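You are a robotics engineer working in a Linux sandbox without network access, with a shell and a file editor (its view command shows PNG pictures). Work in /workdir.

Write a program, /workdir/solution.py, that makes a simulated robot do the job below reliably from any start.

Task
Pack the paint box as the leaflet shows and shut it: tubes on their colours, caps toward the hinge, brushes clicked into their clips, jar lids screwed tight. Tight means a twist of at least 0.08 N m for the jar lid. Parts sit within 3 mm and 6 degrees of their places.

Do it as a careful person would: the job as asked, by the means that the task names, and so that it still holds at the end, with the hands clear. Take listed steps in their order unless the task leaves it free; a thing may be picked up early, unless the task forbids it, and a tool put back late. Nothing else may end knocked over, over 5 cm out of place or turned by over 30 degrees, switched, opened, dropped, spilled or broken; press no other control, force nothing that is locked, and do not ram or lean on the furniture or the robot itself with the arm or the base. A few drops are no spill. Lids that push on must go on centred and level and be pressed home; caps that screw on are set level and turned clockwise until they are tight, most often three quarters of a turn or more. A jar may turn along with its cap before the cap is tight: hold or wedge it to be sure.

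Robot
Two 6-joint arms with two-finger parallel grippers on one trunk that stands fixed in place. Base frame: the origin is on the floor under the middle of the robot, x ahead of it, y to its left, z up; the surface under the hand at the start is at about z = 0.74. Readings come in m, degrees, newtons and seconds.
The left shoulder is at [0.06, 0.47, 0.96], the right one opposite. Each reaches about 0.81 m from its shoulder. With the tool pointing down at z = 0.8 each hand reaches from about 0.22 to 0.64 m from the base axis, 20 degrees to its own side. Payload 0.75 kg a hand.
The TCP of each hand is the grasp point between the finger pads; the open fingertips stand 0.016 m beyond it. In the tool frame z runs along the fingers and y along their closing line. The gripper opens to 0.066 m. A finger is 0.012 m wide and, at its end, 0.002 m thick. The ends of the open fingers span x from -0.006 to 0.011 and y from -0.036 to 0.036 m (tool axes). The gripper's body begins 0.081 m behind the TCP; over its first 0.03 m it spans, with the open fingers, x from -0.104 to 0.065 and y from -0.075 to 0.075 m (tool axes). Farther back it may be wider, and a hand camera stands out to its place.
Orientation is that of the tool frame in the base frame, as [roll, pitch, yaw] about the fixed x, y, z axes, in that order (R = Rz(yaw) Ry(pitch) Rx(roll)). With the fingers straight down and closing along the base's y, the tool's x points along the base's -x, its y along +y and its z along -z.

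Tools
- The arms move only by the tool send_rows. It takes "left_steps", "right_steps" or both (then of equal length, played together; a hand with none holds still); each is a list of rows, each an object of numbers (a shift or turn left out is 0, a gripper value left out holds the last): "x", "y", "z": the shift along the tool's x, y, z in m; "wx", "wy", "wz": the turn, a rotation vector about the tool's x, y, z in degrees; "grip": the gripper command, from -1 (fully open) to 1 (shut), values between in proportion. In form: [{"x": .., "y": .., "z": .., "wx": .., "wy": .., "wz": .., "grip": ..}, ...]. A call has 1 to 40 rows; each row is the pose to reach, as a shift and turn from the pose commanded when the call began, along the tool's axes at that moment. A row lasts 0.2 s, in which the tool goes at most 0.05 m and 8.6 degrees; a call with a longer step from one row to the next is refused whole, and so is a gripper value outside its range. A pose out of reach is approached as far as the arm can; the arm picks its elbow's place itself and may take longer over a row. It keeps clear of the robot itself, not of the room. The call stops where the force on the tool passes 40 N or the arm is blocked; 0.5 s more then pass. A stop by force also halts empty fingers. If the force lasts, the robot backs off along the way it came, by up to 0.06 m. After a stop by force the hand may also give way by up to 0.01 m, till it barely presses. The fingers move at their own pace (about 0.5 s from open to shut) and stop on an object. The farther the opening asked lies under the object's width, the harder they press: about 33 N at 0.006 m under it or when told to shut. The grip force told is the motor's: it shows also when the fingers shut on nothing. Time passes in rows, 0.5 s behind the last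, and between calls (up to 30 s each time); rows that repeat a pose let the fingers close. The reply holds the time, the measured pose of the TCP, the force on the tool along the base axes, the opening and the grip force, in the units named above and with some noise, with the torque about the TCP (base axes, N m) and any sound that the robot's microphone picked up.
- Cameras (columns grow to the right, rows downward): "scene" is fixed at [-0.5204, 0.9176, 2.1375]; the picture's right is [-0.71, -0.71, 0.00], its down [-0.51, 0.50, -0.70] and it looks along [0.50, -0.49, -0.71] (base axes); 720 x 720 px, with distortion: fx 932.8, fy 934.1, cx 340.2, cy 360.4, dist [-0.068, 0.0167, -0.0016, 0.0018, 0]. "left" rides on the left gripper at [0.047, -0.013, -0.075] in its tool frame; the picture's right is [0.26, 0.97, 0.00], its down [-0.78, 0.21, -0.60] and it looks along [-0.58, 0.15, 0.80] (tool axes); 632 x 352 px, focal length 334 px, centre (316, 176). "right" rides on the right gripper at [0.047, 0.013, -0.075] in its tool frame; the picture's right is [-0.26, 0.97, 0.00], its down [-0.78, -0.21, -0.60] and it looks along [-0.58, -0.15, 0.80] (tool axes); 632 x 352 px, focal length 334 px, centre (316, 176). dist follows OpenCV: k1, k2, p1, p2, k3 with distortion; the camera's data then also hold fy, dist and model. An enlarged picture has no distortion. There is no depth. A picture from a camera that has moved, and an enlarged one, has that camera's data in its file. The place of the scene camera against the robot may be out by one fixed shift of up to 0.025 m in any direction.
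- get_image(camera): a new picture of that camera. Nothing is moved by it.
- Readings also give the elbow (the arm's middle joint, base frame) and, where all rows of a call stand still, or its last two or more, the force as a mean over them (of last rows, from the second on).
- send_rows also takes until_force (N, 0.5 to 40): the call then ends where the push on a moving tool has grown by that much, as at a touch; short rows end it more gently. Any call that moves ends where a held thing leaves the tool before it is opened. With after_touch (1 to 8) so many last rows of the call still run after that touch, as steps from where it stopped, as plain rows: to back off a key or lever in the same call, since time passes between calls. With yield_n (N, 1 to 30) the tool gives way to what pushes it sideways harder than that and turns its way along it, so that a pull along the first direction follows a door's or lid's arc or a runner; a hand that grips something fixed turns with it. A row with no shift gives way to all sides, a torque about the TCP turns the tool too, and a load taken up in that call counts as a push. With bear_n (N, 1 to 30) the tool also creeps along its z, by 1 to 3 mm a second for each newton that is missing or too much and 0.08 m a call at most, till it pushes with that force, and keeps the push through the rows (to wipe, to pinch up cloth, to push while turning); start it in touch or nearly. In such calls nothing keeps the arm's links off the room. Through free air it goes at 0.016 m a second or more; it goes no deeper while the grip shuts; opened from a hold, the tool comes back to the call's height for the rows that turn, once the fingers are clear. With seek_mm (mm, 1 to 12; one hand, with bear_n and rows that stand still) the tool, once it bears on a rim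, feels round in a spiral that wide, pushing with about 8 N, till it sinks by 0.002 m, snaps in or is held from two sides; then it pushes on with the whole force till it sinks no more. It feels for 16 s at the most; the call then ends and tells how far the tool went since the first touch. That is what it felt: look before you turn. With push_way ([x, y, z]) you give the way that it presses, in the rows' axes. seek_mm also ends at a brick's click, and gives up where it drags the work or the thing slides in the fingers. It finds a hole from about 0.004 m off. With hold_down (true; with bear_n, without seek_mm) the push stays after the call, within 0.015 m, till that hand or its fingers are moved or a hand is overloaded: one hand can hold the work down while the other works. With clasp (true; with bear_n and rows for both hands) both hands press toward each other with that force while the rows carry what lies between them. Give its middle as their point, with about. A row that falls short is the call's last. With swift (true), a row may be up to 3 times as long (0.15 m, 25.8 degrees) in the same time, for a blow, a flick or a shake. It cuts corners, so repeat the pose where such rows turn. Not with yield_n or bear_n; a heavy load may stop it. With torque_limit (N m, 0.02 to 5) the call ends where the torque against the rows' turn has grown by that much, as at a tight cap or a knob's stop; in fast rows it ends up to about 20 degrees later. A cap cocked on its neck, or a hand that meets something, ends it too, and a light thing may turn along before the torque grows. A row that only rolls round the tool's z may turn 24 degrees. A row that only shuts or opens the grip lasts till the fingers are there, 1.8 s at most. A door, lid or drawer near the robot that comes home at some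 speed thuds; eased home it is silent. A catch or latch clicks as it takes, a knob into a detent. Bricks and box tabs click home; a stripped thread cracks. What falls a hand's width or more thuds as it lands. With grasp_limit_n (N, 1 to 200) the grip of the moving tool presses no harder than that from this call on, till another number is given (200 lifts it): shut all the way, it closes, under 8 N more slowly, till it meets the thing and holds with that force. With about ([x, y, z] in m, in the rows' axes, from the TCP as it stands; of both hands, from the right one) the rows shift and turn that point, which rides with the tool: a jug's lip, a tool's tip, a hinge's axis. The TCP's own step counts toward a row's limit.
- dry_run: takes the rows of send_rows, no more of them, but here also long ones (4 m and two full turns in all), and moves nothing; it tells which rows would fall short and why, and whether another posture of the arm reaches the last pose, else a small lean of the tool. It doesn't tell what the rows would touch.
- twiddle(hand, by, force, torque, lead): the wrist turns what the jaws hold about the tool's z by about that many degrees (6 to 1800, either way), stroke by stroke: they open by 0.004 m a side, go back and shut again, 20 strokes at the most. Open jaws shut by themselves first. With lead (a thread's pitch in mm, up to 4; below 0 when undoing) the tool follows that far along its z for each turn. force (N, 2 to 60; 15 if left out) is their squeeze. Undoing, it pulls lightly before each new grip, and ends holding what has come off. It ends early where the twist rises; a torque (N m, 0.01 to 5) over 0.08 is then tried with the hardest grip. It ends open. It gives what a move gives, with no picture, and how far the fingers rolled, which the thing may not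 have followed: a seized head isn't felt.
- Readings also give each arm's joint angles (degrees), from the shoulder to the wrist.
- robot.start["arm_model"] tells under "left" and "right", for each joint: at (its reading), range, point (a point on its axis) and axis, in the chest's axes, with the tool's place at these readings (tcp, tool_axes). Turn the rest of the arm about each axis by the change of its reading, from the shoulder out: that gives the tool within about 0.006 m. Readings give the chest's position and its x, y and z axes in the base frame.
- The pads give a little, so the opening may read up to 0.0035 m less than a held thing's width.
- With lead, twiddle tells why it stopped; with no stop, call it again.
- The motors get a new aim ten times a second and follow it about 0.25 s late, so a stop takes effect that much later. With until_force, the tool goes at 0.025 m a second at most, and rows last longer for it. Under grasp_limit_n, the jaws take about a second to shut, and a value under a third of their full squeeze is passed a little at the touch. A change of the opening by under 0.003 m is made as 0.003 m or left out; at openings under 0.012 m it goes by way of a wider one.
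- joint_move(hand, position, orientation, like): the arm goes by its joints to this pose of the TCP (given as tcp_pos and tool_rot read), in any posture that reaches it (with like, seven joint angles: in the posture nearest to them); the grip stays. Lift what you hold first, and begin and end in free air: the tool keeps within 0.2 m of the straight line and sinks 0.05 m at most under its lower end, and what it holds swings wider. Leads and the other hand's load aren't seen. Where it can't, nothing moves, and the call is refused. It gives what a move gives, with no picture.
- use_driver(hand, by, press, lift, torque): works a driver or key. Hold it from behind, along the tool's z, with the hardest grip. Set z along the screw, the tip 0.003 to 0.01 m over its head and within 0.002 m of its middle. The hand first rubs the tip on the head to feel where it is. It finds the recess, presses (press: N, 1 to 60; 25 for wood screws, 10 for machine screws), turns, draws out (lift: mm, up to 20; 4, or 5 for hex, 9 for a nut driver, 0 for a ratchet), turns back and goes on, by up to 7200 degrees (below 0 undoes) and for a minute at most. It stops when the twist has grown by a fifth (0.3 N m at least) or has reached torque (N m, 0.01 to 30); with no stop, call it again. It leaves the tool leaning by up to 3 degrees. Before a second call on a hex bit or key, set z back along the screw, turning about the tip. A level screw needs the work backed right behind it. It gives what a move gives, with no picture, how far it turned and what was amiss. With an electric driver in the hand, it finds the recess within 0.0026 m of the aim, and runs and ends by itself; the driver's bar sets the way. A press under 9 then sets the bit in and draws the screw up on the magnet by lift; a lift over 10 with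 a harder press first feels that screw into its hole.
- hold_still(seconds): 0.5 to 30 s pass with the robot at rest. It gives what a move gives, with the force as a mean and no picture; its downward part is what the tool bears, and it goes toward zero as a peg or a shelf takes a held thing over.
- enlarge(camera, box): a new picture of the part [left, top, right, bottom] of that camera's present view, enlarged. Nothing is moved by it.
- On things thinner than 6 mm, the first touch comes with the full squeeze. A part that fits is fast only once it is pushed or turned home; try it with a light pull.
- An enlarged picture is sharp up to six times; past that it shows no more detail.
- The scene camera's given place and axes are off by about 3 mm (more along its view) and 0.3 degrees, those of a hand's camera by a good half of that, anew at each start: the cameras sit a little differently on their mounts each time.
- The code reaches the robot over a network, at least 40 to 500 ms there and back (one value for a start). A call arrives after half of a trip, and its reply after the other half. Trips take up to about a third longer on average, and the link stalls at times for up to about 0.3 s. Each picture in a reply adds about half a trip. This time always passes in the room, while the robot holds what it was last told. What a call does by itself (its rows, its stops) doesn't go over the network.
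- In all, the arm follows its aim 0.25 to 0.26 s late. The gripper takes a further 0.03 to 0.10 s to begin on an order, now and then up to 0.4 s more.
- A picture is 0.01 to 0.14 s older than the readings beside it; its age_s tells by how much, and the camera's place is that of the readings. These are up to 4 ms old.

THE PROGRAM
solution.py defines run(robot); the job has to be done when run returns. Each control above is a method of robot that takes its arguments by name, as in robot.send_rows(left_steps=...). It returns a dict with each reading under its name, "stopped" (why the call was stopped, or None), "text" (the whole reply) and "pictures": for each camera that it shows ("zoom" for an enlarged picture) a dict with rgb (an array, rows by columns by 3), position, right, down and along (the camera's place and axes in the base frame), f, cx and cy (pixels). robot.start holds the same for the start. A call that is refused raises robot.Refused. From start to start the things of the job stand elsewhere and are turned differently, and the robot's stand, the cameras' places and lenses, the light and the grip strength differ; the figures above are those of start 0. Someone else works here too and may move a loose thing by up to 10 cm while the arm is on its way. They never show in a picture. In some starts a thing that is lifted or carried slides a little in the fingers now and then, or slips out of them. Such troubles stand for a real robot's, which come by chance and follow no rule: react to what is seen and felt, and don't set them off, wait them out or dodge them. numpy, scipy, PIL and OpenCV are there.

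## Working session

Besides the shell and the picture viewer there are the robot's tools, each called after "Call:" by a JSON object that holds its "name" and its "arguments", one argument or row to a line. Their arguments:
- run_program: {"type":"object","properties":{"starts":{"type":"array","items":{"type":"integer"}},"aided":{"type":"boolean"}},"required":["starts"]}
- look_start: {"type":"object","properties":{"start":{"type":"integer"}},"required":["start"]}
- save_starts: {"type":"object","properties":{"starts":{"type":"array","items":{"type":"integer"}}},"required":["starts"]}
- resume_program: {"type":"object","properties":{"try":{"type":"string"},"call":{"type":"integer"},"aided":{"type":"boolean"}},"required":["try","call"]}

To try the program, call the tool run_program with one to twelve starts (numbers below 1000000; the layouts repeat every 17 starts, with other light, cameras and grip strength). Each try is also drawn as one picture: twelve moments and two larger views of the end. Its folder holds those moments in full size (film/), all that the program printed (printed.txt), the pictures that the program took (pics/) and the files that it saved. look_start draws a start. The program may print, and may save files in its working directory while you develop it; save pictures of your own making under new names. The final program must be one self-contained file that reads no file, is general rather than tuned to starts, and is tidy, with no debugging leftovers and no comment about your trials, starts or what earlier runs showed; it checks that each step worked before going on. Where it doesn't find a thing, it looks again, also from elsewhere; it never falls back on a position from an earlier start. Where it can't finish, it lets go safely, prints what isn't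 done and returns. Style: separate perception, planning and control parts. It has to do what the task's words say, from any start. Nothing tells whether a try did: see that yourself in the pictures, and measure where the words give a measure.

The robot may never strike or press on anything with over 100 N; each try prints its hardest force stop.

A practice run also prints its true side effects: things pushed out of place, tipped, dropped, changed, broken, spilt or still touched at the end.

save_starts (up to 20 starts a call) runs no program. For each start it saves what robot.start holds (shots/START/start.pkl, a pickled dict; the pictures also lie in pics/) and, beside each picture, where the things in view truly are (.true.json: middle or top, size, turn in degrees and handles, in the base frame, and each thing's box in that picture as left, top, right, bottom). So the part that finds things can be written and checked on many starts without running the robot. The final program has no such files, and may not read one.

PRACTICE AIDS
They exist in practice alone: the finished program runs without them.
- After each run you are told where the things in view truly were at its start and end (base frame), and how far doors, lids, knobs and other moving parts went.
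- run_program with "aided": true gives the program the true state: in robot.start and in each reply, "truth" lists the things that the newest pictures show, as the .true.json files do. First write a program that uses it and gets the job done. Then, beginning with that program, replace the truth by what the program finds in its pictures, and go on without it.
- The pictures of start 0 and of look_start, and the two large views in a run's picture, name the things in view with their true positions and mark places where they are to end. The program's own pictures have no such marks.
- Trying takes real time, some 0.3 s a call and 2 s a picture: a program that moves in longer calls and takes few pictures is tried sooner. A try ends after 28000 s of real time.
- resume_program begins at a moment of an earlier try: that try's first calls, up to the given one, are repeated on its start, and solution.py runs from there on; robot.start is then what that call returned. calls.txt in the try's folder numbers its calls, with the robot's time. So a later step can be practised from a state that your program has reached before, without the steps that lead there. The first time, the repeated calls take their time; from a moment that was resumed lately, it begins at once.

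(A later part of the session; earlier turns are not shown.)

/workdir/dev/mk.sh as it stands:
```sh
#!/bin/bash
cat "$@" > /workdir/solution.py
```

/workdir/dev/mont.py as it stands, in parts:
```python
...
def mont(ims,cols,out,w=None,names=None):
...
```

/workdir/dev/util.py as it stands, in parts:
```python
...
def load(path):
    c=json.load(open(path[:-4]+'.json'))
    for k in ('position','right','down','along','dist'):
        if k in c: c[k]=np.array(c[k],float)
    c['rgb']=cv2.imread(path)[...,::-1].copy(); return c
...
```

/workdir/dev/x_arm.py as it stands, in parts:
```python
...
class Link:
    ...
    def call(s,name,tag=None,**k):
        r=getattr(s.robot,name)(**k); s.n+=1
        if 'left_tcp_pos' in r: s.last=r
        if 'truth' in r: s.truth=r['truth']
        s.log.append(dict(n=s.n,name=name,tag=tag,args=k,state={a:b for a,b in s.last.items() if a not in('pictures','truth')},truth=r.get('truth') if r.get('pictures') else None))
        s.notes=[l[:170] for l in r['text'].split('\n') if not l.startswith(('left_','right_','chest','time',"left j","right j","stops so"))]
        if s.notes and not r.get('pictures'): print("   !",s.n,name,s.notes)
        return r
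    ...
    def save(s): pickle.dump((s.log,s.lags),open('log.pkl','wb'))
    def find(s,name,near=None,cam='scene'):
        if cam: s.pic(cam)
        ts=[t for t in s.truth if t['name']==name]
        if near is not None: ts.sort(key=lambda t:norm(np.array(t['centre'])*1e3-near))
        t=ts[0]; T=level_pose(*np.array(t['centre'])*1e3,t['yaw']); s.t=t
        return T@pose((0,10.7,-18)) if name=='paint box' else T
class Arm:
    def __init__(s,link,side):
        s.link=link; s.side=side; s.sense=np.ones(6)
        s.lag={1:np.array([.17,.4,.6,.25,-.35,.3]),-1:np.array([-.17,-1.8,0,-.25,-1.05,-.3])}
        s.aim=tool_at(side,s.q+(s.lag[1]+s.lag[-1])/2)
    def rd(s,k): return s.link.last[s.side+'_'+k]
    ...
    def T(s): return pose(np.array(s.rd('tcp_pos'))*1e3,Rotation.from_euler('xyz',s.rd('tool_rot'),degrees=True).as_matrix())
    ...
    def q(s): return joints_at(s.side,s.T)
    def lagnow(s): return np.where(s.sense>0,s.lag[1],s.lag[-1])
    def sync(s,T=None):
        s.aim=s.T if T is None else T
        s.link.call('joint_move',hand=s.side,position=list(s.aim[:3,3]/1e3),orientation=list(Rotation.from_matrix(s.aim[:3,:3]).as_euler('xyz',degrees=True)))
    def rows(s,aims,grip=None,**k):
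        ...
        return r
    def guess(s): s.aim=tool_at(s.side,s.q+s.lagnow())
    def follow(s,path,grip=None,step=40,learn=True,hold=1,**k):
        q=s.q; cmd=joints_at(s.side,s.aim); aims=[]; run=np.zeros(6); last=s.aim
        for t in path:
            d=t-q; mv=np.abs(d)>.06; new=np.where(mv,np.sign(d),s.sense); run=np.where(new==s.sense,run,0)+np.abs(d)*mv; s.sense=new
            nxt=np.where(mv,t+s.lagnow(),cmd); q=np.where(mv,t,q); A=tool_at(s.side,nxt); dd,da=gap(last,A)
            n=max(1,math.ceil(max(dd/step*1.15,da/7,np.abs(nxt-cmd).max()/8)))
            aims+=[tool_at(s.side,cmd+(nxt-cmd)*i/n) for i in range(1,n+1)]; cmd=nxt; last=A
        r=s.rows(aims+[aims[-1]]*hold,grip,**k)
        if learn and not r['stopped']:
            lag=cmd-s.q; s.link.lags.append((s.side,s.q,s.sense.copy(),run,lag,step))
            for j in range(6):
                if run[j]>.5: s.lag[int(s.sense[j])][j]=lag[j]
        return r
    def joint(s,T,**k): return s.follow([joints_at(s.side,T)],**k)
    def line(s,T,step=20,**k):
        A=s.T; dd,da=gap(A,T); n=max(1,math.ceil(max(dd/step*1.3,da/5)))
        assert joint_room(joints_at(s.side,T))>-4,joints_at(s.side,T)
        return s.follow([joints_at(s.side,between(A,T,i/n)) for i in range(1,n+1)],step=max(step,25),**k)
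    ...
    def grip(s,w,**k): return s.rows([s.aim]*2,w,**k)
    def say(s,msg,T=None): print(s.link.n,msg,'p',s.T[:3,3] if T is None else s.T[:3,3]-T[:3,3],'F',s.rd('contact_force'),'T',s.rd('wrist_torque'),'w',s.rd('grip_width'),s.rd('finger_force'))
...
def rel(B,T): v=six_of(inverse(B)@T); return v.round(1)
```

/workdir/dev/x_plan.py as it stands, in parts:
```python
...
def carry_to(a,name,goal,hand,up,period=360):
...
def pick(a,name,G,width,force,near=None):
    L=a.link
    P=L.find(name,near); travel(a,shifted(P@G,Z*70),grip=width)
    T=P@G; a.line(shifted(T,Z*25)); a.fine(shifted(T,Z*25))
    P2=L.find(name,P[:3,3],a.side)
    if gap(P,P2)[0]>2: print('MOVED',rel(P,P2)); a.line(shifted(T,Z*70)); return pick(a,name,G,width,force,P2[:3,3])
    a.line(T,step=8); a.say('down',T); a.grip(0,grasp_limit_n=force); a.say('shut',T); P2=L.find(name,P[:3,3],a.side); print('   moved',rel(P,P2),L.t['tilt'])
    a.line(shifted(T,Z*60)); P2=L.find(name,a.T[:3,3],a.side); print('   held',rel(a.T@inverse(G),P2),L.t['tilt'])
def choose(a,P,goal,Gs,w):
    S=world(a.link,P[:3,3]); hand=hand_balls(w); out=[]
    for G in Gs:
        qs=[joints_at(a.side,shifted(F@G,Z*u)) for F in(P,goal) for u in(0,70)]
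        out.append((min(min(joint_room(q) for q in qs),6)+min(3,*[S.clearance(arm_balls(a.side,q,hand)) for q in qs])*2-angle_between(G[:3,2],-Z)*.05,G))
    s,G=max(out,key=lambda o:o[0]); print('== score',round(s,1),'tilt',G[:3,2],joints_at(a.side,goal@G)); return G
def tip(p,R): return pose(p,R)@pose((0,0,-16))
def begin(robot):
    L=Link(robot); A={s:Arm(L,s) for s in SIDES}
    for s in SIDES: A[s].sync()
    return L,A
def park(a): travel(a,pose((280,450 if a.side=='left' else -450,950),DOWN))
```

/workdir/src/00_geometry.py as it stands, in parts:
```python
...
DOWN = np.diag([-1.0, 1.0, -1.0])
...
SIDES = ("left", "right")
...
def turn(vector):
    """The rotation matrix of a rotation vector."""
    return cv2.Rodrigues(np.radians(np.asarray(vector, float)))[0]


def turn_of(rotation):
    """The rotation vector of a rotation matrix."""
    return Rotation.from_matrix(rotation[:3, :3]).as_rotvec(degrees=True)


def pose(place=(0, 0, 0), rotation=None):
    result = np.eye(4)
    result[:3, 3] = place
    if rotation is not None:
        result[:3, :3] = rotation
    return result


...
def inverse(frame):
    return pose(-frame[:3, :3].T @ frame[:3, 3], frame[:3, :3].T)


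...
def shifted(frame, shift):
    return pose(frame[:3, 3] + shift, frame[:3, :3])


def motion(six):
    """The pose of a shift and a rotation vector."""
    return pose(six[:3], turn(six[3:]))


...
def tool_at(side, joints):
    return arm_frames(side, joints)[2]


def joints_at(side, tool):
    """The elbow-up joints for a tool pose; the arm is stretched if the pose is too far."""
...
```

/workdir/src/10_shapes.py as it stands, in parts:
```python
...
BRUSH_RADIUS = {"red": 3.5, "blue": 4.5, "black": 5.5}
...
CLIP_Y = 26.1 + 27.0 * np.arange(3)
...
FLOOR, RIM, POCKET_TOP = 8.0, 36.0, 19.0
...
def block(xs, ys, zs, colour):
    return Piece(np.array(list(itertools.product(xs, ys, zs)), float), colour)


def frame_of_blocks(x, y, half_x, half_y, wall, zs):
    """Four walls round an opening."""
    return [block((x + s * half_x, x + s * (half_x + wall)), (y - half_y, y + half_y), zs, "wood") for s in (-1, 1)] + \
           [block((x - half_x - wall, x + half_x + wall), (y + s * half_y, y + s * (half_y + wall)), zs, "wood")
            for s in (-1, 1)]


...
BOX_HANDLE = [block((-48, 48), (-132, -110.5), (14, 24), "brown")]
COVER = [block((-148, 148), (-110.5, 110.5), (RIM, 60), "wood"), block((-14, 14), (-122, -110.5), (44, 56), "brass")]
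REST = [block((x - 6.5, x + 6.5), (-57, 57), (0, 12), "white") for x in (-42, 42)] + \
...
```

```bash
cd /workdir; cat > dev/x2.py <<'E'
def run(robot):
    L,A=begin(robot); a=A['left']
    np.set_printoptions(formatter={'float':lambda v:f'{v:5.2f}'})
    T0=pose((330,200,880),DOWN); q0=joints_at('left',T0); out={}
    def to(q,n=2): a.rows([tool_at('left',q)]*n)
    def series(name,f,n):
        Q=[];
        for i in range(n): c=f(i); Q.append(np.r_[c-q0,a.q-q0,L.last['time'],a.T[:3,3]-T0[:3,3]])
        out[name]=np.array(Q)
    try:
        park(a); a.joint(T0); a.sync(T0)
        series('zero',lambda i:(to(q0),q0)[1],12)
        series('hold',lambda i:(L.call('hold_still',seconds=1),q0)[1],10)
        series('jm0',lambda i:(a.sync(T0),q0)[1],8)
        tri=lambda i,n:(i+1 if i<n else 2*n-1-i if i<3*n else i-4*n+1)
        for j,s in((0,.1),(1,.3),(2,.15),(4,.15)):
            a.sync(T0)
            series(f'r{j}',lambda i:(to(q0+np.eye(6)[j]*s*tri(i,7)),q0+np.eye(6)[j]*s*tri(i,7))[1],28)
        for j,s in((0,.1),(2,.15)):
            series(f'j{j}',lambda i:(a.sync(tool_at('left',q0+np.eye(6)[j]*s*tri(i,7))),q0+np.eye(6)[j]*s*tri(i,7))[1],28)
    finally: pickle.dump(out,open('out.pkl','wb')); L.save()
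E
dev/mk.sh src/00_geometry.py src/10_shapes.py dev/x_arm.py dev/x_plan.py dev/x2.py; python3 -c "import matplotlib; print(matplotlib.__version__)"
```

```text
Traceback (most recent call last):
  File "<string>", line 1, in <module>
    import matplotlib; print(matplotlib.__version__)
    ^^^^^^^^^^^^^^^^^
ModuleNotFoundError: No module named 'matplotlib'
```

Call:
{"name": "run_program", "arguments": {
  "starts": [12],
  "aided": true
}}

```text
start 12: the program ran to its end; ended at 198 s after 208 calls; force stops 0; side effects: none; picture: runs/014_start12/film.png
truly, at the start (base frame, m): paint box middle [0.365, 0.074, 0.758], turned -88.0 degrees; white paint tube middle [0.475, 0.276, 0.749], turned 85.0 degrees; yellow paint tube middle [0.418, 0.38, 0.749], turned 34.0 degrees; orange paint tube middle [0.67, 0.205, 0.749], turned 138.0 degrees; red paint tube middle [0.273, 0.345, 0.749], turned 79.0 degrees; purple paint tube middle [0.316, 0.284, 0.749], turned 91.0 degrees; blue paint tube middle [0.37, 0.542, 0.749], turned 99.0 degrees; green paint tube middle [0.27, 0.489, 0.749], turned 177.0 degrees; wax jar middle [0.538, -0.27, 0.758], turned -81.0 degrees; wax jar middle [0.32, -0.278, 0.758], turned -111.0 degrees; tack tin middle [0.412, -0.335, 0.759], turned 166.0 degrees; red paint brush middle [0.397, -0.199, 0.756], turned 9.0 degrees; blue paint brush middle [0.386, -0.133, 0.756], turned 9.0 degrees; black paint brush middle [0.392, -0.166, 0.757], turned 9.0 degrees; jar lid middle [0.285, -0.334, 0.745], turned 3.0 degrees; jar lid middle [0.241, -0.255, 0.745], turned 28.0 degrees
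truly, at the end (base frame, m): paint box middle [0.365, 0.074, 0.758], turned -88.0 degrees; white paint tube middle [0.475, 0.276, 0.749], turned 85.0 degrees; yellow paint tube middle [0.418, 0.38, 0.749], turned 34.0 degrees; orange paint tube middle [0.67, 0.205, 0.749], turned 138.0 degrees; red paint tube middle [0.273, 0.345, 0.749], turned 79.0 degrees; purple paint tube middle [0.316, 0.284, 0.749], turned 91.0 degrees; blue paint tube middle [0.37, 0.542, 0.749], turned 99.0 degrees; green paint tube middle [0.27, 0.489, 0.749], turned 177.0 degrees; wax jar middle [0.538, -0.27, 0.758], turned -81.0 degrees; wax jar middle [0.32, -0.278, 0.758], turned -111.0 degrees; tack tin middle [0.412, -0.335, 0.759], turned 166.0 degrees; red paint brush middle [0.397, -0.199, 0.756], turned 9.0 degrees; blue paint brush middle [0.386, -0.133, 0.756], turned 9.0 degrees; black paint brush middle [0.392, -0.166, 0.757], turned 9.0 degrees; jar lid middle [0.285, -0.334, 0.745], turned 3.0 degrees; jar lid middle [0.241, -0.255, 0.745], turned 28.0 degrees
```

```bash
cd /workdir; cat > dev/plot.py <<'E'
import numpy as np,cv2
CS=[(0,0,220),(0,150,0),(220,0,0),(0,150,200),(180,0,180),(120,120,0),(0,0,0)]
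def plot(series,title='',w=470,h=280,dots=False):
    im=np.full((h,w,3),255,np.uint8); A=np.concatenate([np.c_[x,y] for x,y in series]); lo,hi=A.min(0),A.max(0); hi=np.maximum(hi,lo+1e-6)
    px=lambda x,y:np.c_[45+(np.array(x)-lo[0])/(hi[0]-lo[0])*(w-55),h-20-(np.array(y)-lo[1])/(hi[1]-lo[1])*(h-40)].astype(np.int32)
    for t in np.linspace(0,1,5):
        x,y=lo+(hi-lo)*t; p=px([x],[y])[0]; cv2.line(im,(45,p[1]),(w,p[1]),(225,225,225)); cv2.putText(im,f'{y:.2f}',(0,p[1]+4),0,.38,(0,0,0)); cv2.putText(im,f'{x:.2f}',(min(p[0]-15,w-42),h-4),0,.38,(0,0,0))
    for k,(x,y) in enumerate(series):
        P=px(x,y)
        if not dots: cv2.polylines(im,[P],False,CS[k%7],1,cv2.LINE_AA)
        for p in P: cv2.circle(im,tuple(p),2,CS[k%7],-1)
    cv2.putText(im,title,(50,13),0,.45,(0,0,0)); return im
E
python3 - <<'E'
import sys; sys.path.insert(0,'dev')
from plot import *; from mont import mont
import pickle
o=pickle.load(open('runs/014_start12/out.pkl','rb')); ims=[]
for k in('zero','hold','jm0'): ims.append(plot([(o[k][:,12],o[k][:,6+j]) for j in range(6)],k+' az r,sh g,el b,roll y,pitch m,spin c'))
for k in('r0','r1','r2','r4','j0','j2'):
    n=np.arange(28); j=int(k[1]); ims.append(plot([(n,o[k][:,6+i]) for i in range(6)]+[(n,o[k][:,j])],k))
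mont(ims,3,'tmp/a.png',620)
E
```

```text
(no output)
```

View /workdir/tmp/a.png

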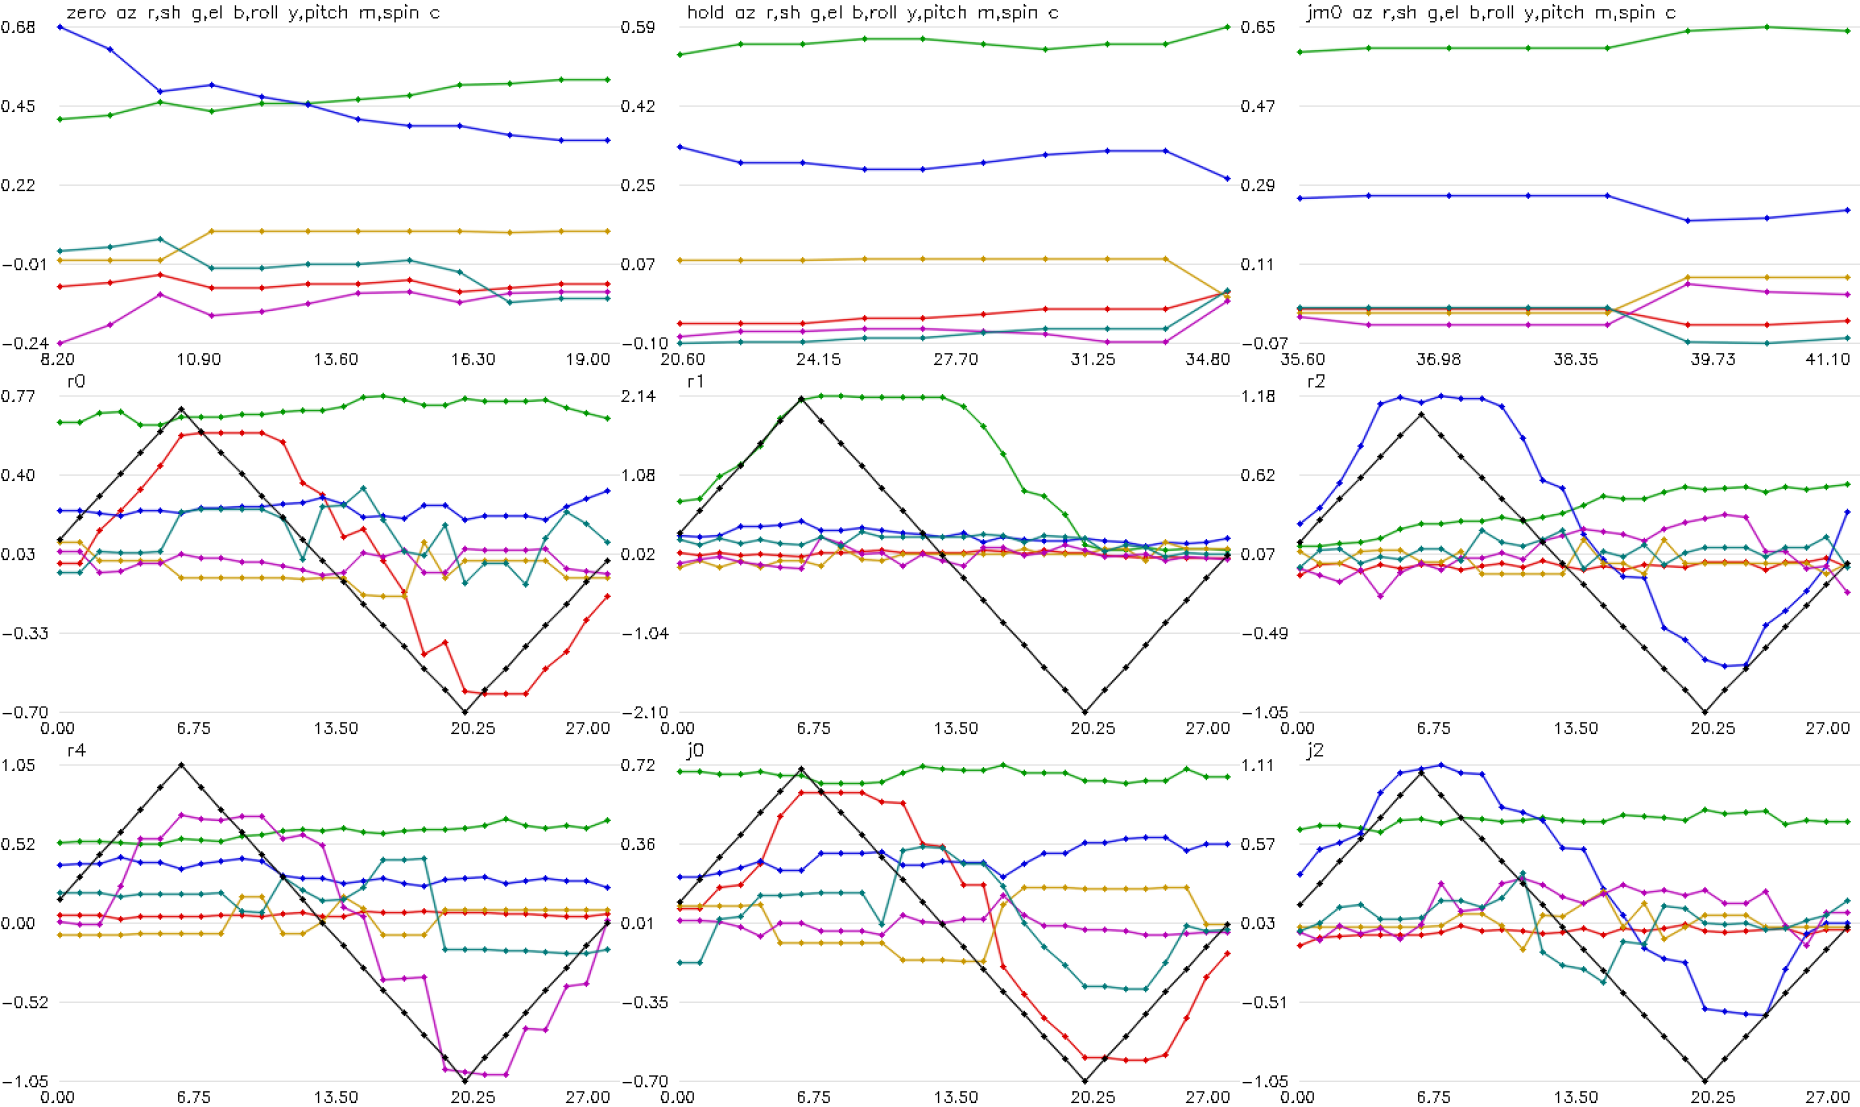

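```bash
cd /workdir; cat > dev/lagfit.py <<'E'
import pickle,numpy as np,sys
np.set_printoptions(precision=2,suppress=True,linewidth=200)
def feat(q):
    a,b,c=np.radians([q[1],q[1]+q[2],q[1]+q[2]+q[4]])
    e=.06*np.cos(a)+.3*np.sin(a); f=.3*np.sin(b); h=.2*np.sin(c)
    return np.array([0,(e+.55*f+.2*h-.33)/.1,(f+.4*h-.23)/.1,0,h/.1,0])
for f in sys.argv[1:]:
  lags=pickle.load(open(f+'/log.pkl','rb'))[1]
  for side in('left','right'):
    S=[l for l in lags if l[0]==side]
    if len(S)<15: continue
    print(f,side,len(S),end=' ')
    for j in range(6):
        R=[l for l in S if l[3][j]>.6]; t=np.array([feat(l[1])[j] for l in R]); s=np.array([l[2][j] for l in R]); y=np.array([l[4][j] for l in R])
        A=np.c_[np.ones(len(R)),s,t,s*t]; x=np.linalg.solve(A.T@A+1e-2*np.eye(4),A.T@y); print(x if j in(1,2,4) else x[:2],'%.2f'%np.std(y-A@x),end=' | ')
    print()
E
python3 dev/lagfit.py runs/013_start12
```

```text
runs/013_start12 left 65 [0.19 0.27] 0.10 | [-1.32  1.08 -0.39  0.11] 0.15 | [-0.29  0.36  0.17  0.12] 0.22 | [-0.06  0.12] 0.17 | [ 0.    0.16  0.2  -0.13] 0.21 | [0.21 0.2 ] 0.30 | 
```

```bash
cd /workdir; python3 - <<'E'
s=open('dev/x_arm.py').read()
s=s.replace("""        s.lag={1:np.array([.17,.4,.6,.25,-.35,.3]),-1:np.array([-.17,-1.8,0,-.25,-1.05,-.3])}
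        s.aim=tool_at(side,s.q+(s.lag[1]+s.lag[-1])/2)""","""        s.th=np.array([[0,.18,0,0],[-1.1,1.05,-.35,.12],[-.15,.35,.1,.1],[0,.15,0,0],[0,.22,.1,0],[0,.2,0,0]]); s.cov=np.array([np.diag(np.array([.3,.12,.1,.05])**2)]*6)
        s.aim=s.T
    def feat(s,q):
        a,b,c=np.radians([q[1],q[1]+q[2],q[1]+q[2]+q[4]]); e=.6*np.cos(a)+3*np.sin(a); f=3*np.sin(b); h=2*np.sin(c)
        t=np.array([0,e+.55*f+.2*h-3.3,f+.4*h-2.3,0,h,0]); return np.c_[np.ones(6),s.sense,t,t*s.sense]""")
s=s.replace("def lagnow(s): return np.where(s.sense>0,s.lag[1],s.lag[-1])","def lagnow(s,q): return (s.feat(q)*s.th).sum(1)")
s=s.replace("t+s.lagnow()","t+s.lagnow(t)").replace("s.q+s.lagnow()","s.q+s.lagnow(s.q)").replace("np.abs(d)>.06","np.abs(d)>np.array([.04,.06,.08,.12,.1,.15])")
s=s.replace("if run[j]>.5: s.lag[int(s.sense[j])][j]=lag[j]","""if run[j]>.1:
                    f=s.feat(s.q)[j]; P=s.cov[j]; P[0,0]+=.04**2; K=P@f/(f@P@f+.17**2); s.th[j]+=K*(lag[j]-f@s.th[j]); s.cov[j]=P-np.outer(K,f@P)""")
open('dev/x_arm.py','w').write(s)
E
cat > dev/x3.py <<'E'
def where(a,name,goal,msg):
    L=a.link; P=L.find(name,goal[:3,3],a.side); print('  ',msg,rel(goal,P),L.t['tilt'],L.t['foot_top_z']); return P
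def run(robot):
    L,A=begin(robot)
    try:
        for s in SIDES: park(A[s])
        a=A['right']; box=lambda:L.find('paint box',cam=None)
        for k,col,roll in((2,'black',14),(1,'blue',8),(0,'red',0)):
            name=col+' paint brush'; P=L.find(name); r=BRUSH_RADIUS[col]; seat=pose((-27,CLIP_Y[k],21+r)); goal=box()@seat
            G=choose(a,P,goal,[tip((0,0,-2.5),turn(X*roll)@turn(Y*p)@turn(Z*y)@DOWN) for y in(0,180) for p in(0,15,25,35)],14)
            pick(a,name,G,26,200); goal=box()@seat
            T=carry_to(a,name,goal,inverse(G),12)
            for d in(4,0,-6,-12,-18,-24):
                r=a.line(shifted(T,Z*d),step=6,learn=False) if d>=0 else a.rows([shifted(a.aim,-Z*3),shifted(a.aim,-Z*6),shifted(a.aim,-Z*6)]); a.say(f'press {d}',T)
                if 'click' in r['text'] or r['stopped']: break
            where(a,name,goal,'in'); a.follow([a.q+[0,-.1,0,0,0,0]],learn=False); a.grip(18); a.say('open',T); a.line(shifted(T,Z*70)); where(a,name,goal,'end'); print(rel(goal@inverse(seat),box()))
    finally: L.save()
E
dev/mk.sh src/00_geometry.py src/10_shapes.py dev/x_arm.py dev/x_plan.py dev/x3.py; python3 -c "import solution"
```

```text
(no output)
```

Call:
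{"name": "run_program", "arguments": {
  "starts": [12],
  "aided": true
}}

```text
start 12: the program crashed; ended at 20 s after 21 calls; force stops 0; side effects: pochade brush black is still touched; picture: runs/015_start12/film.png
truly, at the start (base frame, m): paint box middle [0.365, 0.074, 0.758], turned -88.0 degrees; white paint tube middle [0.475, 0.276, 0.749], turned 85.0 degrees; yellow paint tube middle [0.418, 0.38, 0.749], turned 34.0 degrees; orange paint tube middle [0.67, 0.205, 0.749], turned 138.0 degrees; red paint tube middle [0.273, 0.345, 0.749], turned 79.0 degrees; purple paint tube middle [0.316, 0.284, 0.749], turned 91.0 degrees; blue paint tube middle [0.37, 0.542, 0.749], turned 99.0 degrees; green paint tube middle [0.27, 0.489, 0.749], turned 177.0 degrees; wax jar middle [0.538, -0.27, 0.758], turned -81.0 degrees; wax jar middle [0.32, -0.278, 0.758], turned -111.0 degrees; tack tin middle [0.412, -0.335, 0.759], turned 166.0 degrees; red paint brush middle [0.397, -0.199, 0.756], turned 9.0 degrees; blue paint brush middle [0.386, -0.133, 0.756], turned 9.0 degrees; black paint brush middle [0.392, -0.166, 0.757], turned 9.0 degrees; jar lid middle [0.285, -0.334, 0.745], turned 3.0 degrees; jar lid middle [0.241, -0.255, 0.745], turned 28.0 degrees
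truly, at the end (base frame, m): paint box middle [0.365, 0.074, 0.758], turned -88.0 degrees; white paint tube middle [0.475, 0.276, 0.749], turned 85.0 degrees; yellow paint tube middle [0.418, 0.38, 0.749], turned 34.0 degrees; orange paint tube middle [0.67, 0.205, 0.749], turned 138.0 degrees; red paint tube middle [0.273, 0.345, 0.749], turned 79.0 degrees; purple paint tube middle [0.316, 0.284, 0.749], turned 91.0 degrees; blue paint tube middle [0.37, 0.542, 0.749], turned 99.0 degrees; green paint tube middle [0.27, 0.489, 0.749], turned 177.0 degrees; wax jar middle [0.538, -0.27, 0.758], turned -81.0 degrees; wax jar middle [0.32, -0.278, 0.758], turned -111.0 degrees; tack tin middle [0.412, -0.335, 0.759], turned 166.0 degrees; red paint brush middle [0.397, -0.199, 0.756], turned 9.0 degrees; blue paint brush middle [0.386, -0.133, 0.756], turned 9.0 degrees; black paint brush middle [0.394, -0.166, 0.817], turned 9.0 degrees; jar lid middle [0.285, -0.334, 0.745], turned 3.0 degrees; jar lid middle [0.241, -0.255, 0.745], turned 28.0 degrees
== score -7.2 tilt [ 0.    0.24 -0.97] [ 59.1   77.52  11.31 -11.79  83.59 147.64]
   fine 14 [[2.9, 0.4, 0.8], [2.0, 0.9, 1.4], [1.1, 0.2, 0.8], [0.8, 0.0, 0.8]]
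16 down p [-0.71 -0.38  0.38] F [3.6, 1.1, 3.7] T [-0.13, 0.23, 0.1] w 0.0261 0.1
17 shut p [-1.21 -1.08 -0.62] F [-3.1, -3.6, 4.5] T [0.15, -0.25, -0.11] w 0.0096 32.9
   moved [0. 0. 0. 0. 0. 0.] 1
   held [ 1.6 -0.1  1.3  0.3 -0.2 -0.1] 2
Traceback (most recent call last):
  File "solution.py", line 384, in run
    T=carry_to(a,name,goal,inverse(G),12)
  File "solution.py", line 346, in carry_to
    travel(a,shifted(T,Z*25),30,name); a.line(T)
    ~~~~~~^^^^^^^^^^^^^^^^^^^^^^^^^^^
  File "solution.py", line 342, in travel
    assert joint_room(joints_at(a.side,T))>-3,joints_at(a.side,T)
           ^^^^^^^^^^^^^^^^^^^^^^^^^^^^^^^^^^
AssertionError: [ 59.1   74.35  11.31 -11.74  86.69 146.99]
```

```bash
cd /workdir; head -c 4200 runs/015_start12/printed.txt
```

```text
== score -7.2 tilt [ 0.    0.24 -0.97] [ 59.1   77.52  11.31 -11.79  83.59 147.64]
   fine 14 [[2.9, 0.4, 0.8], [2.0, 0.9, 1.4], [1.1, 0.2, 0.8], [0.8, 0.0, 0.8]]
16 down p [-0.71 -0.38  0.38] F [3.6, 1.1, 3.7] T [-0.13, 0.23, 0.1] w 0.0261 0.1
17 shut p [-1.21 -1.08 -0.62] F [-3.1, -3.6, 4.5] T [0.15, -0.25, -0.11] w 0.0096 32.9
   moved [0. 0. 0. 0. 0. 0.] 1
   held [ 1.6 -0.1  1.3  0.3 -0.2 -0.1] 2
Traceback (most recent call last):
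  File "solution.py", line 384, in run
    T=carry_to(a,name,goal,inverse(G),12)
  File "solution.py", line 346, in carry_to
    travel(a,shifted(T,Z*25),30,name); a.line(T)
    ~~~~~~^^^^^^^^^^^^^^^^^^^^^^^^^^^
  File "solution.py", line 342, in travel
    assert joint_room(joints_at(a.side,T))>-3,joints_at(a.side,T)
           ^^^^^^^^^^^^^^^^^^^^^^^^^^^^^^^^^^
AssertionError: [ 59.1   74.35  11.31 -11.74  86.69 146.99]
```

```bash
cd /workdir; python3 - <<'E'
s=open('src/10_shapes.py').read()
s=s.replace('''COVER = [block((-148, 148), (-110.5, 110.5), (RIM, 60), "wood"), block((-14, 14), (-122, -110.5), (44, 56), "brass")]''','''COVER = frame_of_blocks(0, 0, 140, 102.5, 8, (RIM, 56)) + \\
        [block((-148, 148), (-110.5, 110.5), (54, 60), "wood"), block((-14, 14), (-122, -110.5), (44, 56), "brass")]''')
open('src/10_shapes.py','w').write(s)
s=open('dev/x3.py').read()
s=s.replace("for p in(0,15,25,35)]","for p in(0,15,25,35) for roll in(0,8,14,20,26)]")
open('dev/x3.py','w').write(s)
E
dev/mk.sh src/00_geometry.py src/10_shapes.py dev/x_arm.py dev/x_plan.py dev/x3.py; python3 -c "import solution"
```

```text
(no output)
```

Call:
{"name": "run_program", "arguments": {
  "starts": [12],
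  "aided": true
}}

```text
start 12: the program ran to its end; ended at 127 s after 117 calls; force stops 0; side effects: none; picture: runs/016_start12/film.png
truly, at the start (base frame, m): paint box middle [0.365, 0.074, 0.758], turned -88.0 degrees; white paint tube middle [0.475, 0.276, 0.749], turned 85.0 degrees; yellow paint tube middle [0.418, 0.38, 0.749], turned 34.0 degrees; orange paint tube middle [0.67, 0.205, 0.749], turned 138.0 degrees; red paint tube middle [0.273, 0.345, 0.749], turned 79.0 degrees; purple paint tube middle [0.316, 0.284, 0.749], turned 91.0 degrees; blue paint tube middle [0.37, 0.542, 0.749], turned 99.0 degrees; green paint tube middle [0.27, 0.489, 0.749], turned 177.0 degrees; wax jar middle [0.538, -0.27, 0.758], turned -81.0 degrees; wax jar middle [0.32, -0.278, 0.758], turned -111.0 degrees; tack tin middle [0.412, -0.335, 0.759], turned 166.0 degrees; red paint brush middle [0.397, -0.199, 0.756], turned 9.0 degrees; blue paint brush middle [0.386, -0.133, 0.756], turned 9.0 degrees; black paint brush middle [0.392, -0.166, 0.757], turned 9.0 degrees; jar lid middle [0.285, -0.334, 0.745], turned 3.0 degrees; jar lid middle [0.241, -0.255, 0.745], turned 28.0 degrees
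truly, at the end (base frame, m): paint box middle [0.371, 0.082, 0.758], turned -88.0 degrees; white paint tube middle [0.475, 0.276, 0.749], turned 85.0 degrees; yellow paint tube middle [0.418, 0.38, 0.749], turned 34.0 degrees; orange paint tube middle [0.67, 0.205, 0.749], turned 138.0 degrees; red paint tube middle [0.273, 0.345, 0.749], turned 79.0 degrees; purple paint tube middle [0.316, 0.284, 0.749], turned 91.0 degrees; blue paint tube middle [0.37, 0.542, 0.749], turned 99.0 degrees; green paint tube middle [0.27, 0.489, 0.749], turned 177.0 degrees; wax jar middle [0.32, -0.278, 0.758], turned -111.0 degrees; tack tin middle [0.412, -0.335, 0.759], turned 166.0 degrees; red paint brush middle [0.407, 0.114, 0.765], turned -88.0 degrees; blue paint brush middle [0.434, 0.111, 0.766], turned -88.0 degrees; black paint brush middle [0.461, 0.112, 0.767], turned -88.0 degrees; jar lid middle [0.285, -0.334, 0.745], turned 3.0 degrees; jar lid middle [0.241, -0.255, 0.745], turned 28.0 degrees; paint box lid middle [0.54, 0.088, 0.879], turned to 105.0 degrees (shut 0.0, open 105.0)
truly, parts that move: paint box lid turns from 0 (shut) to 105 (open) degrees: 105 at the start, 105 to 105 on the way, 105 at the end
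82 -2.79  0.5 ] 0 7
   fine 64 [[-2.8, 2.8, -0.5], [1.1, -1.0, 2.4], [0.8, -1.1, -0.4], [-0.9, 0.3, -0.1]]
   over [ 1.82 -0.79 -0.5 ] 0 7
   fine 68 [[-1.8, 0.8, 0.5], [0.1, 0.4, -0.6], [1.3, -1.1, 0.8], [0.5, -0.7, 1.2]]
   over [-1.18  1.21 -1.5 ] 0 7
70 press 4 p [-0.02  0.19  3.4 ] F [-8.1, -13.3, 4.1] T [-0.22, 0.16, 0.09] w 0.0078 32.7
71 press 0 p [0.48 1.09 0.7 ] F [-9.7, -11.8, 5.5] T [-0.18, 0.15, 0.13] w 0.0078 33.0
   ! 72 send_rows ['heard: snap']
72 press -6 p [0.78 1.59 0.2 ] F [-11.9, -17.0, 10.8] T [-0.12, 0.16, 0.18] w 0.0078 33.3
73 press -12 p [1.38 2.39 0.1 ] F [-13.8, -19.8, 14.2] T [-0.31, 0.2, 0.24] w 0.0078 32.5
74 press -18 p [ 2.78  4.39 -1.4 ] F [-16.1, -21.9, 18.5] T [-0.2, 0.22, 0.19] w 0.0078 33.3
75 press -24 p [ 3.78  5.49 -2.1 ] F [-13.6, -19.3, 19.7] T [-0.26, 0.21, 0.3] w 0.0078 32.8
   in [-3.7  2.3  0.5  0.   0.   0. ] 8 [0.761, 0.771]
78 open p [ 5.38  6.69 -0.2 ] F [-0.2, -0.7, -5.2] T [0.16, -0.13, -0.04] w 0.0177 0.0
   end [-3.7  2.3  0.5  0.   0.   0. ] 8 [0.761, 0.771]
[-3.9  2.1  0.   0.   0.   0. ]
== score 10.4 tilt [-0.42  0.31 -0.85] [ 59.81  58.7   54.6   -3.7   35.22 145.76]
   fine 88 [[-0.6, 0.9, -0.4], [-2.0, -0.6, -2.3], [0.4, 0.5, -0.3], [1.2, 1.1, 1.1]]
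90 down p [1.25 0.04 0.07] F [-6.0, -3.7, 4.8] T [-0.16, 0.24, 0.15] w 0.0258 0.0
91 shut p [ 1.45  0.24 -0.03] F [-7.4, -3.6, 5.6] T [-0.05, 0.15, 0.03] w 0.0057 32.9
   moved [0. 0. 0. 0. 0. 0.] 5
   held [-1.7 -0.8 -0.7  0.1  0.1 -0. ] 5
   over [0.84 0.27 1.5 ] 1 6
   fine 101 [[-0.8, -0.3, -1.5], [-0.0, -0.5, -1.8], [-0.0, -1.3, -0.0], [0.9, 0.6, 1.0]]
   over [-0.16 -0.73 -1.5 ] 0 5
   fine 105 [[0.2, 0.7, 1.5], [-0.6, 0.4, -1.7], [0.1, -0.7, -1.6], [0.3, -0.6, -0.8]]
   over [-0.16  1.27  1.5 ] 0 6
107 press 4 p [0.56 1.33 4.4 ] F [-10.3, -17.5, 3.4] T [0.3, -0.11, -0.02] w 0.0057 32.8
108 press 0 p [0.26 1.13 0.6 ] F [3.3, 3.1, 3.7] T [-0.27, 0.13, 0.03] w 0.0057 32.9
109 press -6 p [0.46 1.73 0.  ] F [0.8, -0.5, 10.0] T [-0.34, 0.15, -0.04] w 0.006 32.8
110 press -12 p [ 0.66  2.53 -0.4 ] F [-7.4, -14.6, 13.0] T [-0.03, 0.09, 0.03] w 0.006 32.7
111 press -18 p [ 1.46  3.43 -2.3 ] F [-11.6, -19.8, 17.8] T [-0.21, 0.22, 0.05] w 0.006 33.2
112 press -24 p [ 2.36  4.73 -4.1 ] F [-7.3, -13.8, 18.1] T [-0.25, 0.24, 0.01] w 0.006 33.1
   in [-2.7  0.3  0.5  0.   0.   0. ] 9 [0.761, 0.769]
115 open p [ 1.46  5.83 -2.9 ] F [2.1, 3.7, -3.4] T [-0.01, -0.04, 0.03] w 0.018 0.1
   end [-3.7  0.3  0.5  0.   0.   0. ] 0 [0.761, 0.768]
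[0. 0. 0. 0. 0. 0.]
```

```bash
cd /workdir; head -c -1400 runs/016_start12/printed.txt
```

```text
== score 8.9 tilt [-0.57  0.28 -0.77] [ 52.93  60.13  54.94  18.37  27.2  121.04]
   fine 14 [[1.9, 0.4, 0.2], [1.9, 1.1, 0.2], [0.7, 0.5, -0.5], [0.6, 0.5, -0.4]]
16 down p [ 1.13  0.59 -0.62] F [-7.6, -4.1, 3.6] T [-0.04, 0.32, 0.09] w 0.0261 0.1
17 shut p [ 1.23  0.79 -0.72] F [-9.1, -5.8, 4.4] T [0.02, 0.02, -0.01] w 0.0096 33.6
   moved [-0.2 -1.   1.   0.   0.   0. ] 6
   held [-1.1 -2.   1.5 -0.1 -0.2 -0.3] 6
   over [ 3.8  -0.85  1.5 ] 0 7
   fine 27 [[-3.8, 0.8, -1.5], [0.9, -2.6, -0.9], [1.8, 0.5, 1.2], [-0.3, -1.4, -2.9]]
   over [0.8  2.15 2.5 ] 0 7
   fine 31 [[-0.8, -2.2, -2.5], [-0.6, -1.4, -0.9], [-0.7, -1.3, -0.9], [-0.0, -0.3, -0.7]]
   over [-0.2   0.15  0.5 ] 0 7
33 press 4 p [-0.2   0.45  4.4 ] F [-10.4, -13.6, 4.6] T [-0.24, 0.16, 0.13] w 0.0096 32.4
34 press 0 p [-0.    0.55  0.8 ] F [-13.7, -15.6, 5.4] T [-0.05, 0.17, 0.11] w 0.0096 33.0
   ! 35 send_rows ['heard: snap']
35 press -6 p [0.6  1.25 0.  ] F [-11.7, -13.2, 9.7] T [-0.32, 0.2, 0.13] w 0.0096 32.9
36 press -12 p [ 1.5   2.45 -0.4 ] F [-15.2, -18.7, 13.1] T [-0.28, 0.19, 0.17] w 0.0096 32.9
37 press -18 p [ 3.    4.25 -1.3 ] F [-14.1, -16.1, 15.5] T [-0.35, 0.21, 0.29] w 0.0096 33.0
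38 press -24 p [ 4.3   5.45 -2.3 ] F [-16.4, -21.5, 19.5] T [-0.24, 0.23, 0.25] w 0.0096 33.0
   in [-4.7  3.4  0.5  0.   0.   0. ] 8 [0.76, 0.773]
41 open p [ 6.1   6.45 -0.3 ] F [7.3, 11.1, -5.7] T [-0.24, 0.15, 0.09] w 0.0177 0.0
   end [-4.7  3.4  0.5  0.   0.   0. ] 8 [0.76, 0.773]
[-3.9  4.1  0.   0.   0.   0. ]
== score 10.0 tilt [-0.57  0.28 -0.77] [ 55.03  57.68  60.22  17.38  23.92 123.17]
   fine 51 [[0.8, -1.7, -1.5], [1.2, 0.9, 2.4], [1.1, 0.9, 1.3], [-0.3, -0.9, -4.6]]
53 down p [ 0.73  0.89 -0.32] F [-12.9, -8.4, 4.1] T [-0.09, 0.23, 0.09] w 0.0255 0.1
54 shut p [ 0.83  1.39 -0.42] F [-10.7, -7.2, 5.0] T [-0.07, 0.06, 0.04] w 0.0078 33.0
   moved [0. 0. 1. 0. 0. 0.] 6
   held [-1.4 -1.5  0.8 -0.2  0.2  0. ] 6
   over [ 2.82 -2.79  0.5 ] 0 7
   fine 64 [[-2.8, 2.8, -0.5], [1.1, -1.0, 2.4], [0.8, -1.1, -0.4], [-0.9, 0.3, -0.1]]
   over [ 1.82 -0.79 -0.5 ] 0 7
   fine 68 [[-1.8, 0.8, 0.5], [0.1, 0.4, -0.6], [1.3, -1.1, 0.8], [0.5, -0.7, 1.2]]
   over [-1.18  1.21 -1.5 ] 0 7
70 press 4 p [-0.02  0.19  3.4 ] F [-8.1, -13.3, 4.1] T [-0.22, 0.16, 0.09] w 0.0078 32.7
71 press 0 p [0.48 1.09 0.7 ] F [-9.7, -11.8, 5.5] T [-0.18, 0.15, 0.13] w 0.0078 33.0
   ! 72 send_rows ['heard: snap']
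72 press -6 p [0.78 1.59 0.2 ] F [-11.9, -17.0, 10.8] T [-0.12, 0.16, 0.18] w 0.0078 33.3
73 press -12 p [1.38 2.39 0.1 ] F [-13.8, -19.8, 14.2] T [-0.31, 0.2, 0.24] w 0.0078 32.5
74 press -18 p [ 2.78  4.39 -1.4 ] F [-16.1, -21.9, 18.5] T [-0.2, 0.22, 0.19] w 0.0078 33.3
75 press -24 p [ 3.78  5.49 -2.1 ] F [-13.6, -19.3, 19.7] T [-0.26, 0.21, 0.3] w 0.0078 32.8
   in [-3.7  2.3  0.5  0.   0.   0. ] 8 [0.761, 0.771]
78 open p [ 5.38  6.69 -0.2 ] F [-0.2, -0.7, -5.2] T [0.16, -0.13, -0.04] w 0.0177 0.0
   end [-3.7  2.3  0.5  0.   0.   0. ] 8 [0.761, 0.771]
[-3.9  2.1  0.   0.   0.   0. ]
== score 10.4 tilt [-0.42  0.31 -0.85]
```

```bash
cd /workdir; cat > dev/kfit.py <<'E'
import sys,pickle
exec(open('/workdir/src/00_geometry.py').read())
np.set_printoptions(precision=3,suppress=True,linewidth=200)
def jac(side,q):
    T=tool_at(side,q); J=np.zeros((6,6))
    for j in range(6):
        U=tool_at(side,q+np.eye(6)[j]*.01); J[:3,j]=(U[:3,3]-T[:3,3])/1e3/np.radians(.01); J[3:,j]=turn_of(U@inverse(T))/.01
    return J
from plot import plot; from mont import mont
ims=[]
for f in sys.argv[1:]:
    log,_=pickle.load(open(f+'/log.pkl','rb')); aim={}; D=[]
    P=lambda p,r:pose(np.array(p)*1e3,Rotation.from_euler('xyz',r,degrees=True).as_matrix())
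    for e in log:
        k=e['args']; st=e['state']
        if e['name']=='joint_move': aim[k['hand']]=P(k['position'],k['orientation'])
        for h in SIDES:
            if e['name']=='send_rows' and h+'_steps' in k:
                r=k[h+'_steps'][-1]; aim[h]=aim[h]@motion(np.array([r['x']*1e3,r['y']*1e3,r['z']*1e3,r['wx'],r['wy'],r['wz']])); T=P(st[h+'_tcp_pos'],st[h+'_tool_rot'])
                if st['stopped']: aim[h]=T; continue
                q=joints_at(h,T); D.append(np.r_[joints_at(h,aim[h])-q,-jac(h,q).T@np.r_[st[h+'_contact_force'],st[h+'_wrist_torque']]])
    D=np.array(D)
    for j in range(6):
        a,b=np.polyfit(D[:,j],D[:,6+j],1); ims.append(plot([(D[:,j],D[:,6+j])],f'{f[5:8]} j{j} k={a:.2f} Nm/deg off={b:.2f}',320,220,True))
mont(ims,6,'tmp/a.png')
E
PYTHONPATH=dev python3 dev/kfit.py runs/013_start12 runs/016_start12
```

```text
Traceback (most recent call last):
  File "/workdir/dev/kfit.py", line 2, in <module>
    exec(open('/workdir/src/00_geometry.py').read())
    ~~~~^^^^^^^^^^^^^^^^^^^^^^^^^^^^^^^^^^^^^^^^^^^^
  File "<string>", line 10, in <module>
ModuleNotFoundError: No module named 'cv2'
```

View /workdir/tmp/a.png

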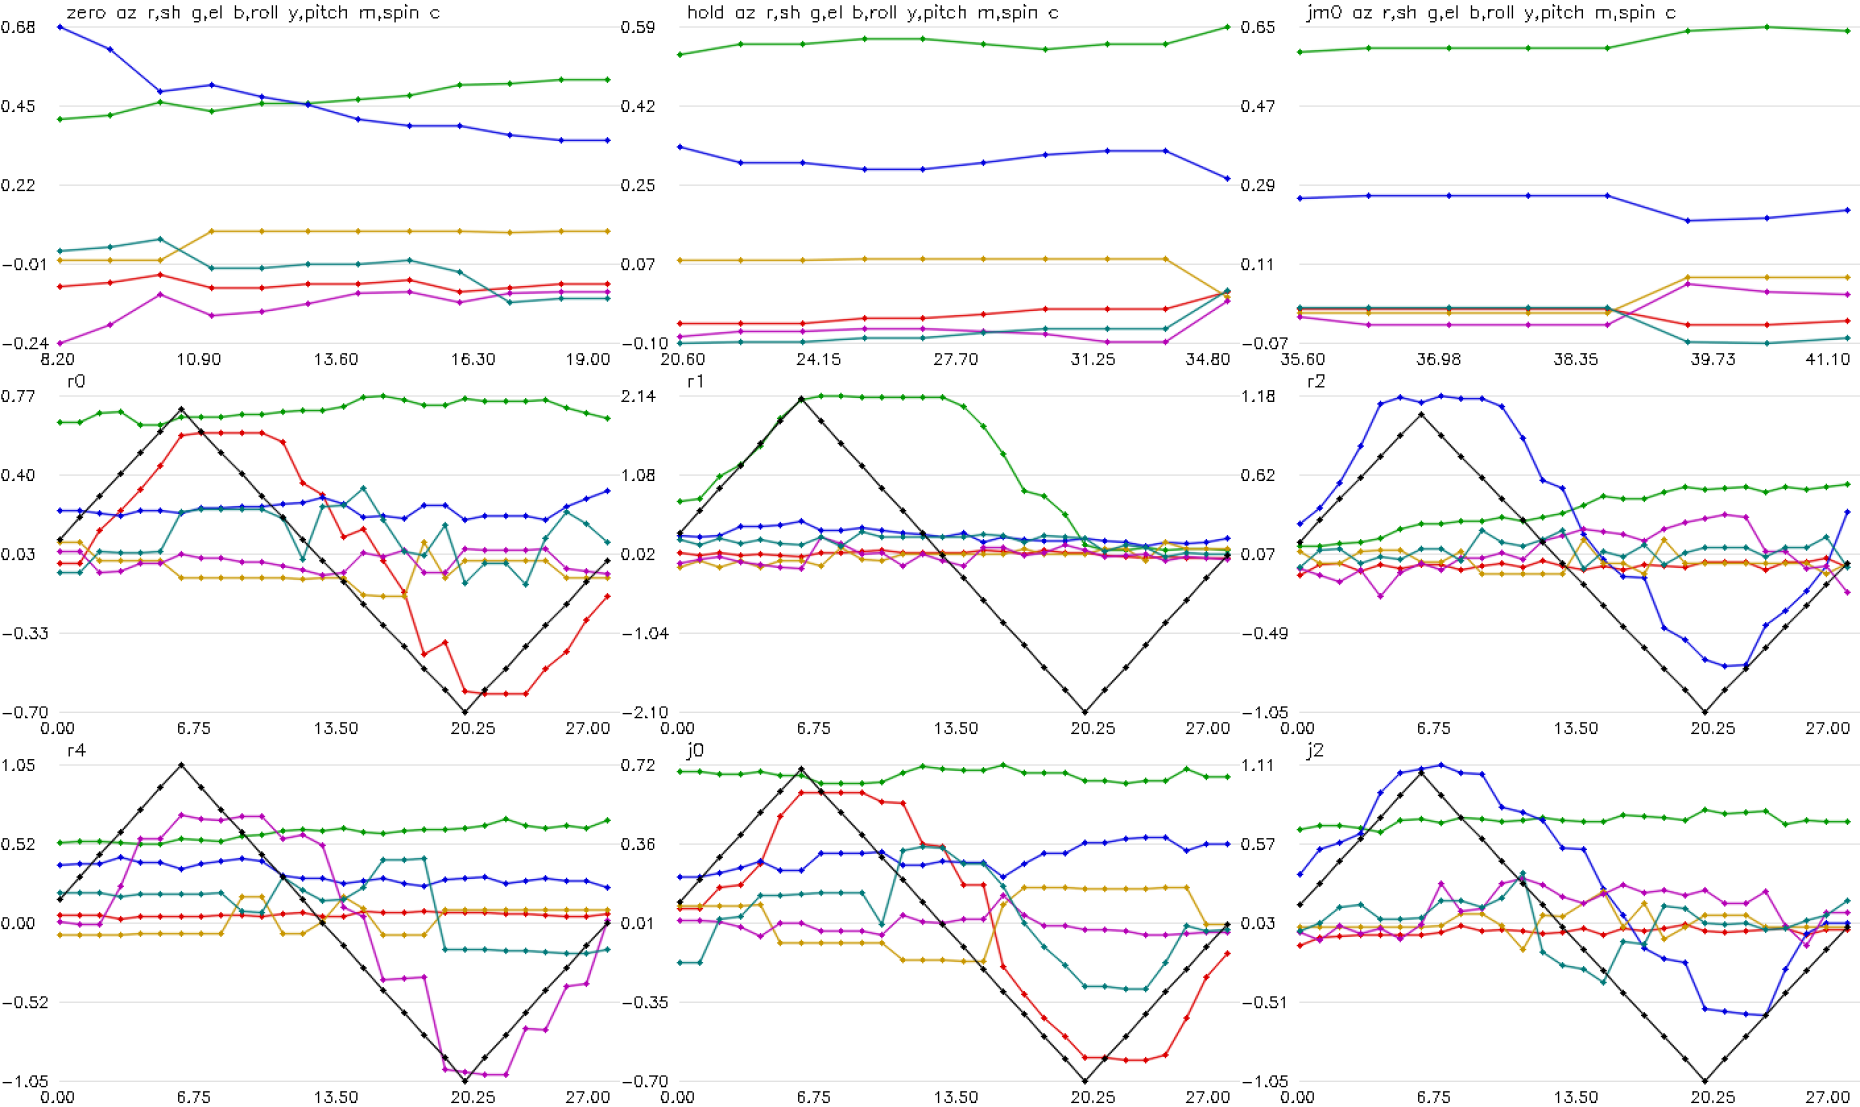

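```bash
cd /workdir; python3 dev/kfit.py runs/013_start12 runs/016_start12 && python3 -c "
import cv2; cv2.imwrite('/workdir/tmp/k.png',cv2.imread('/workdir/tmp/a.png'))"
```

```text
(no output)
```

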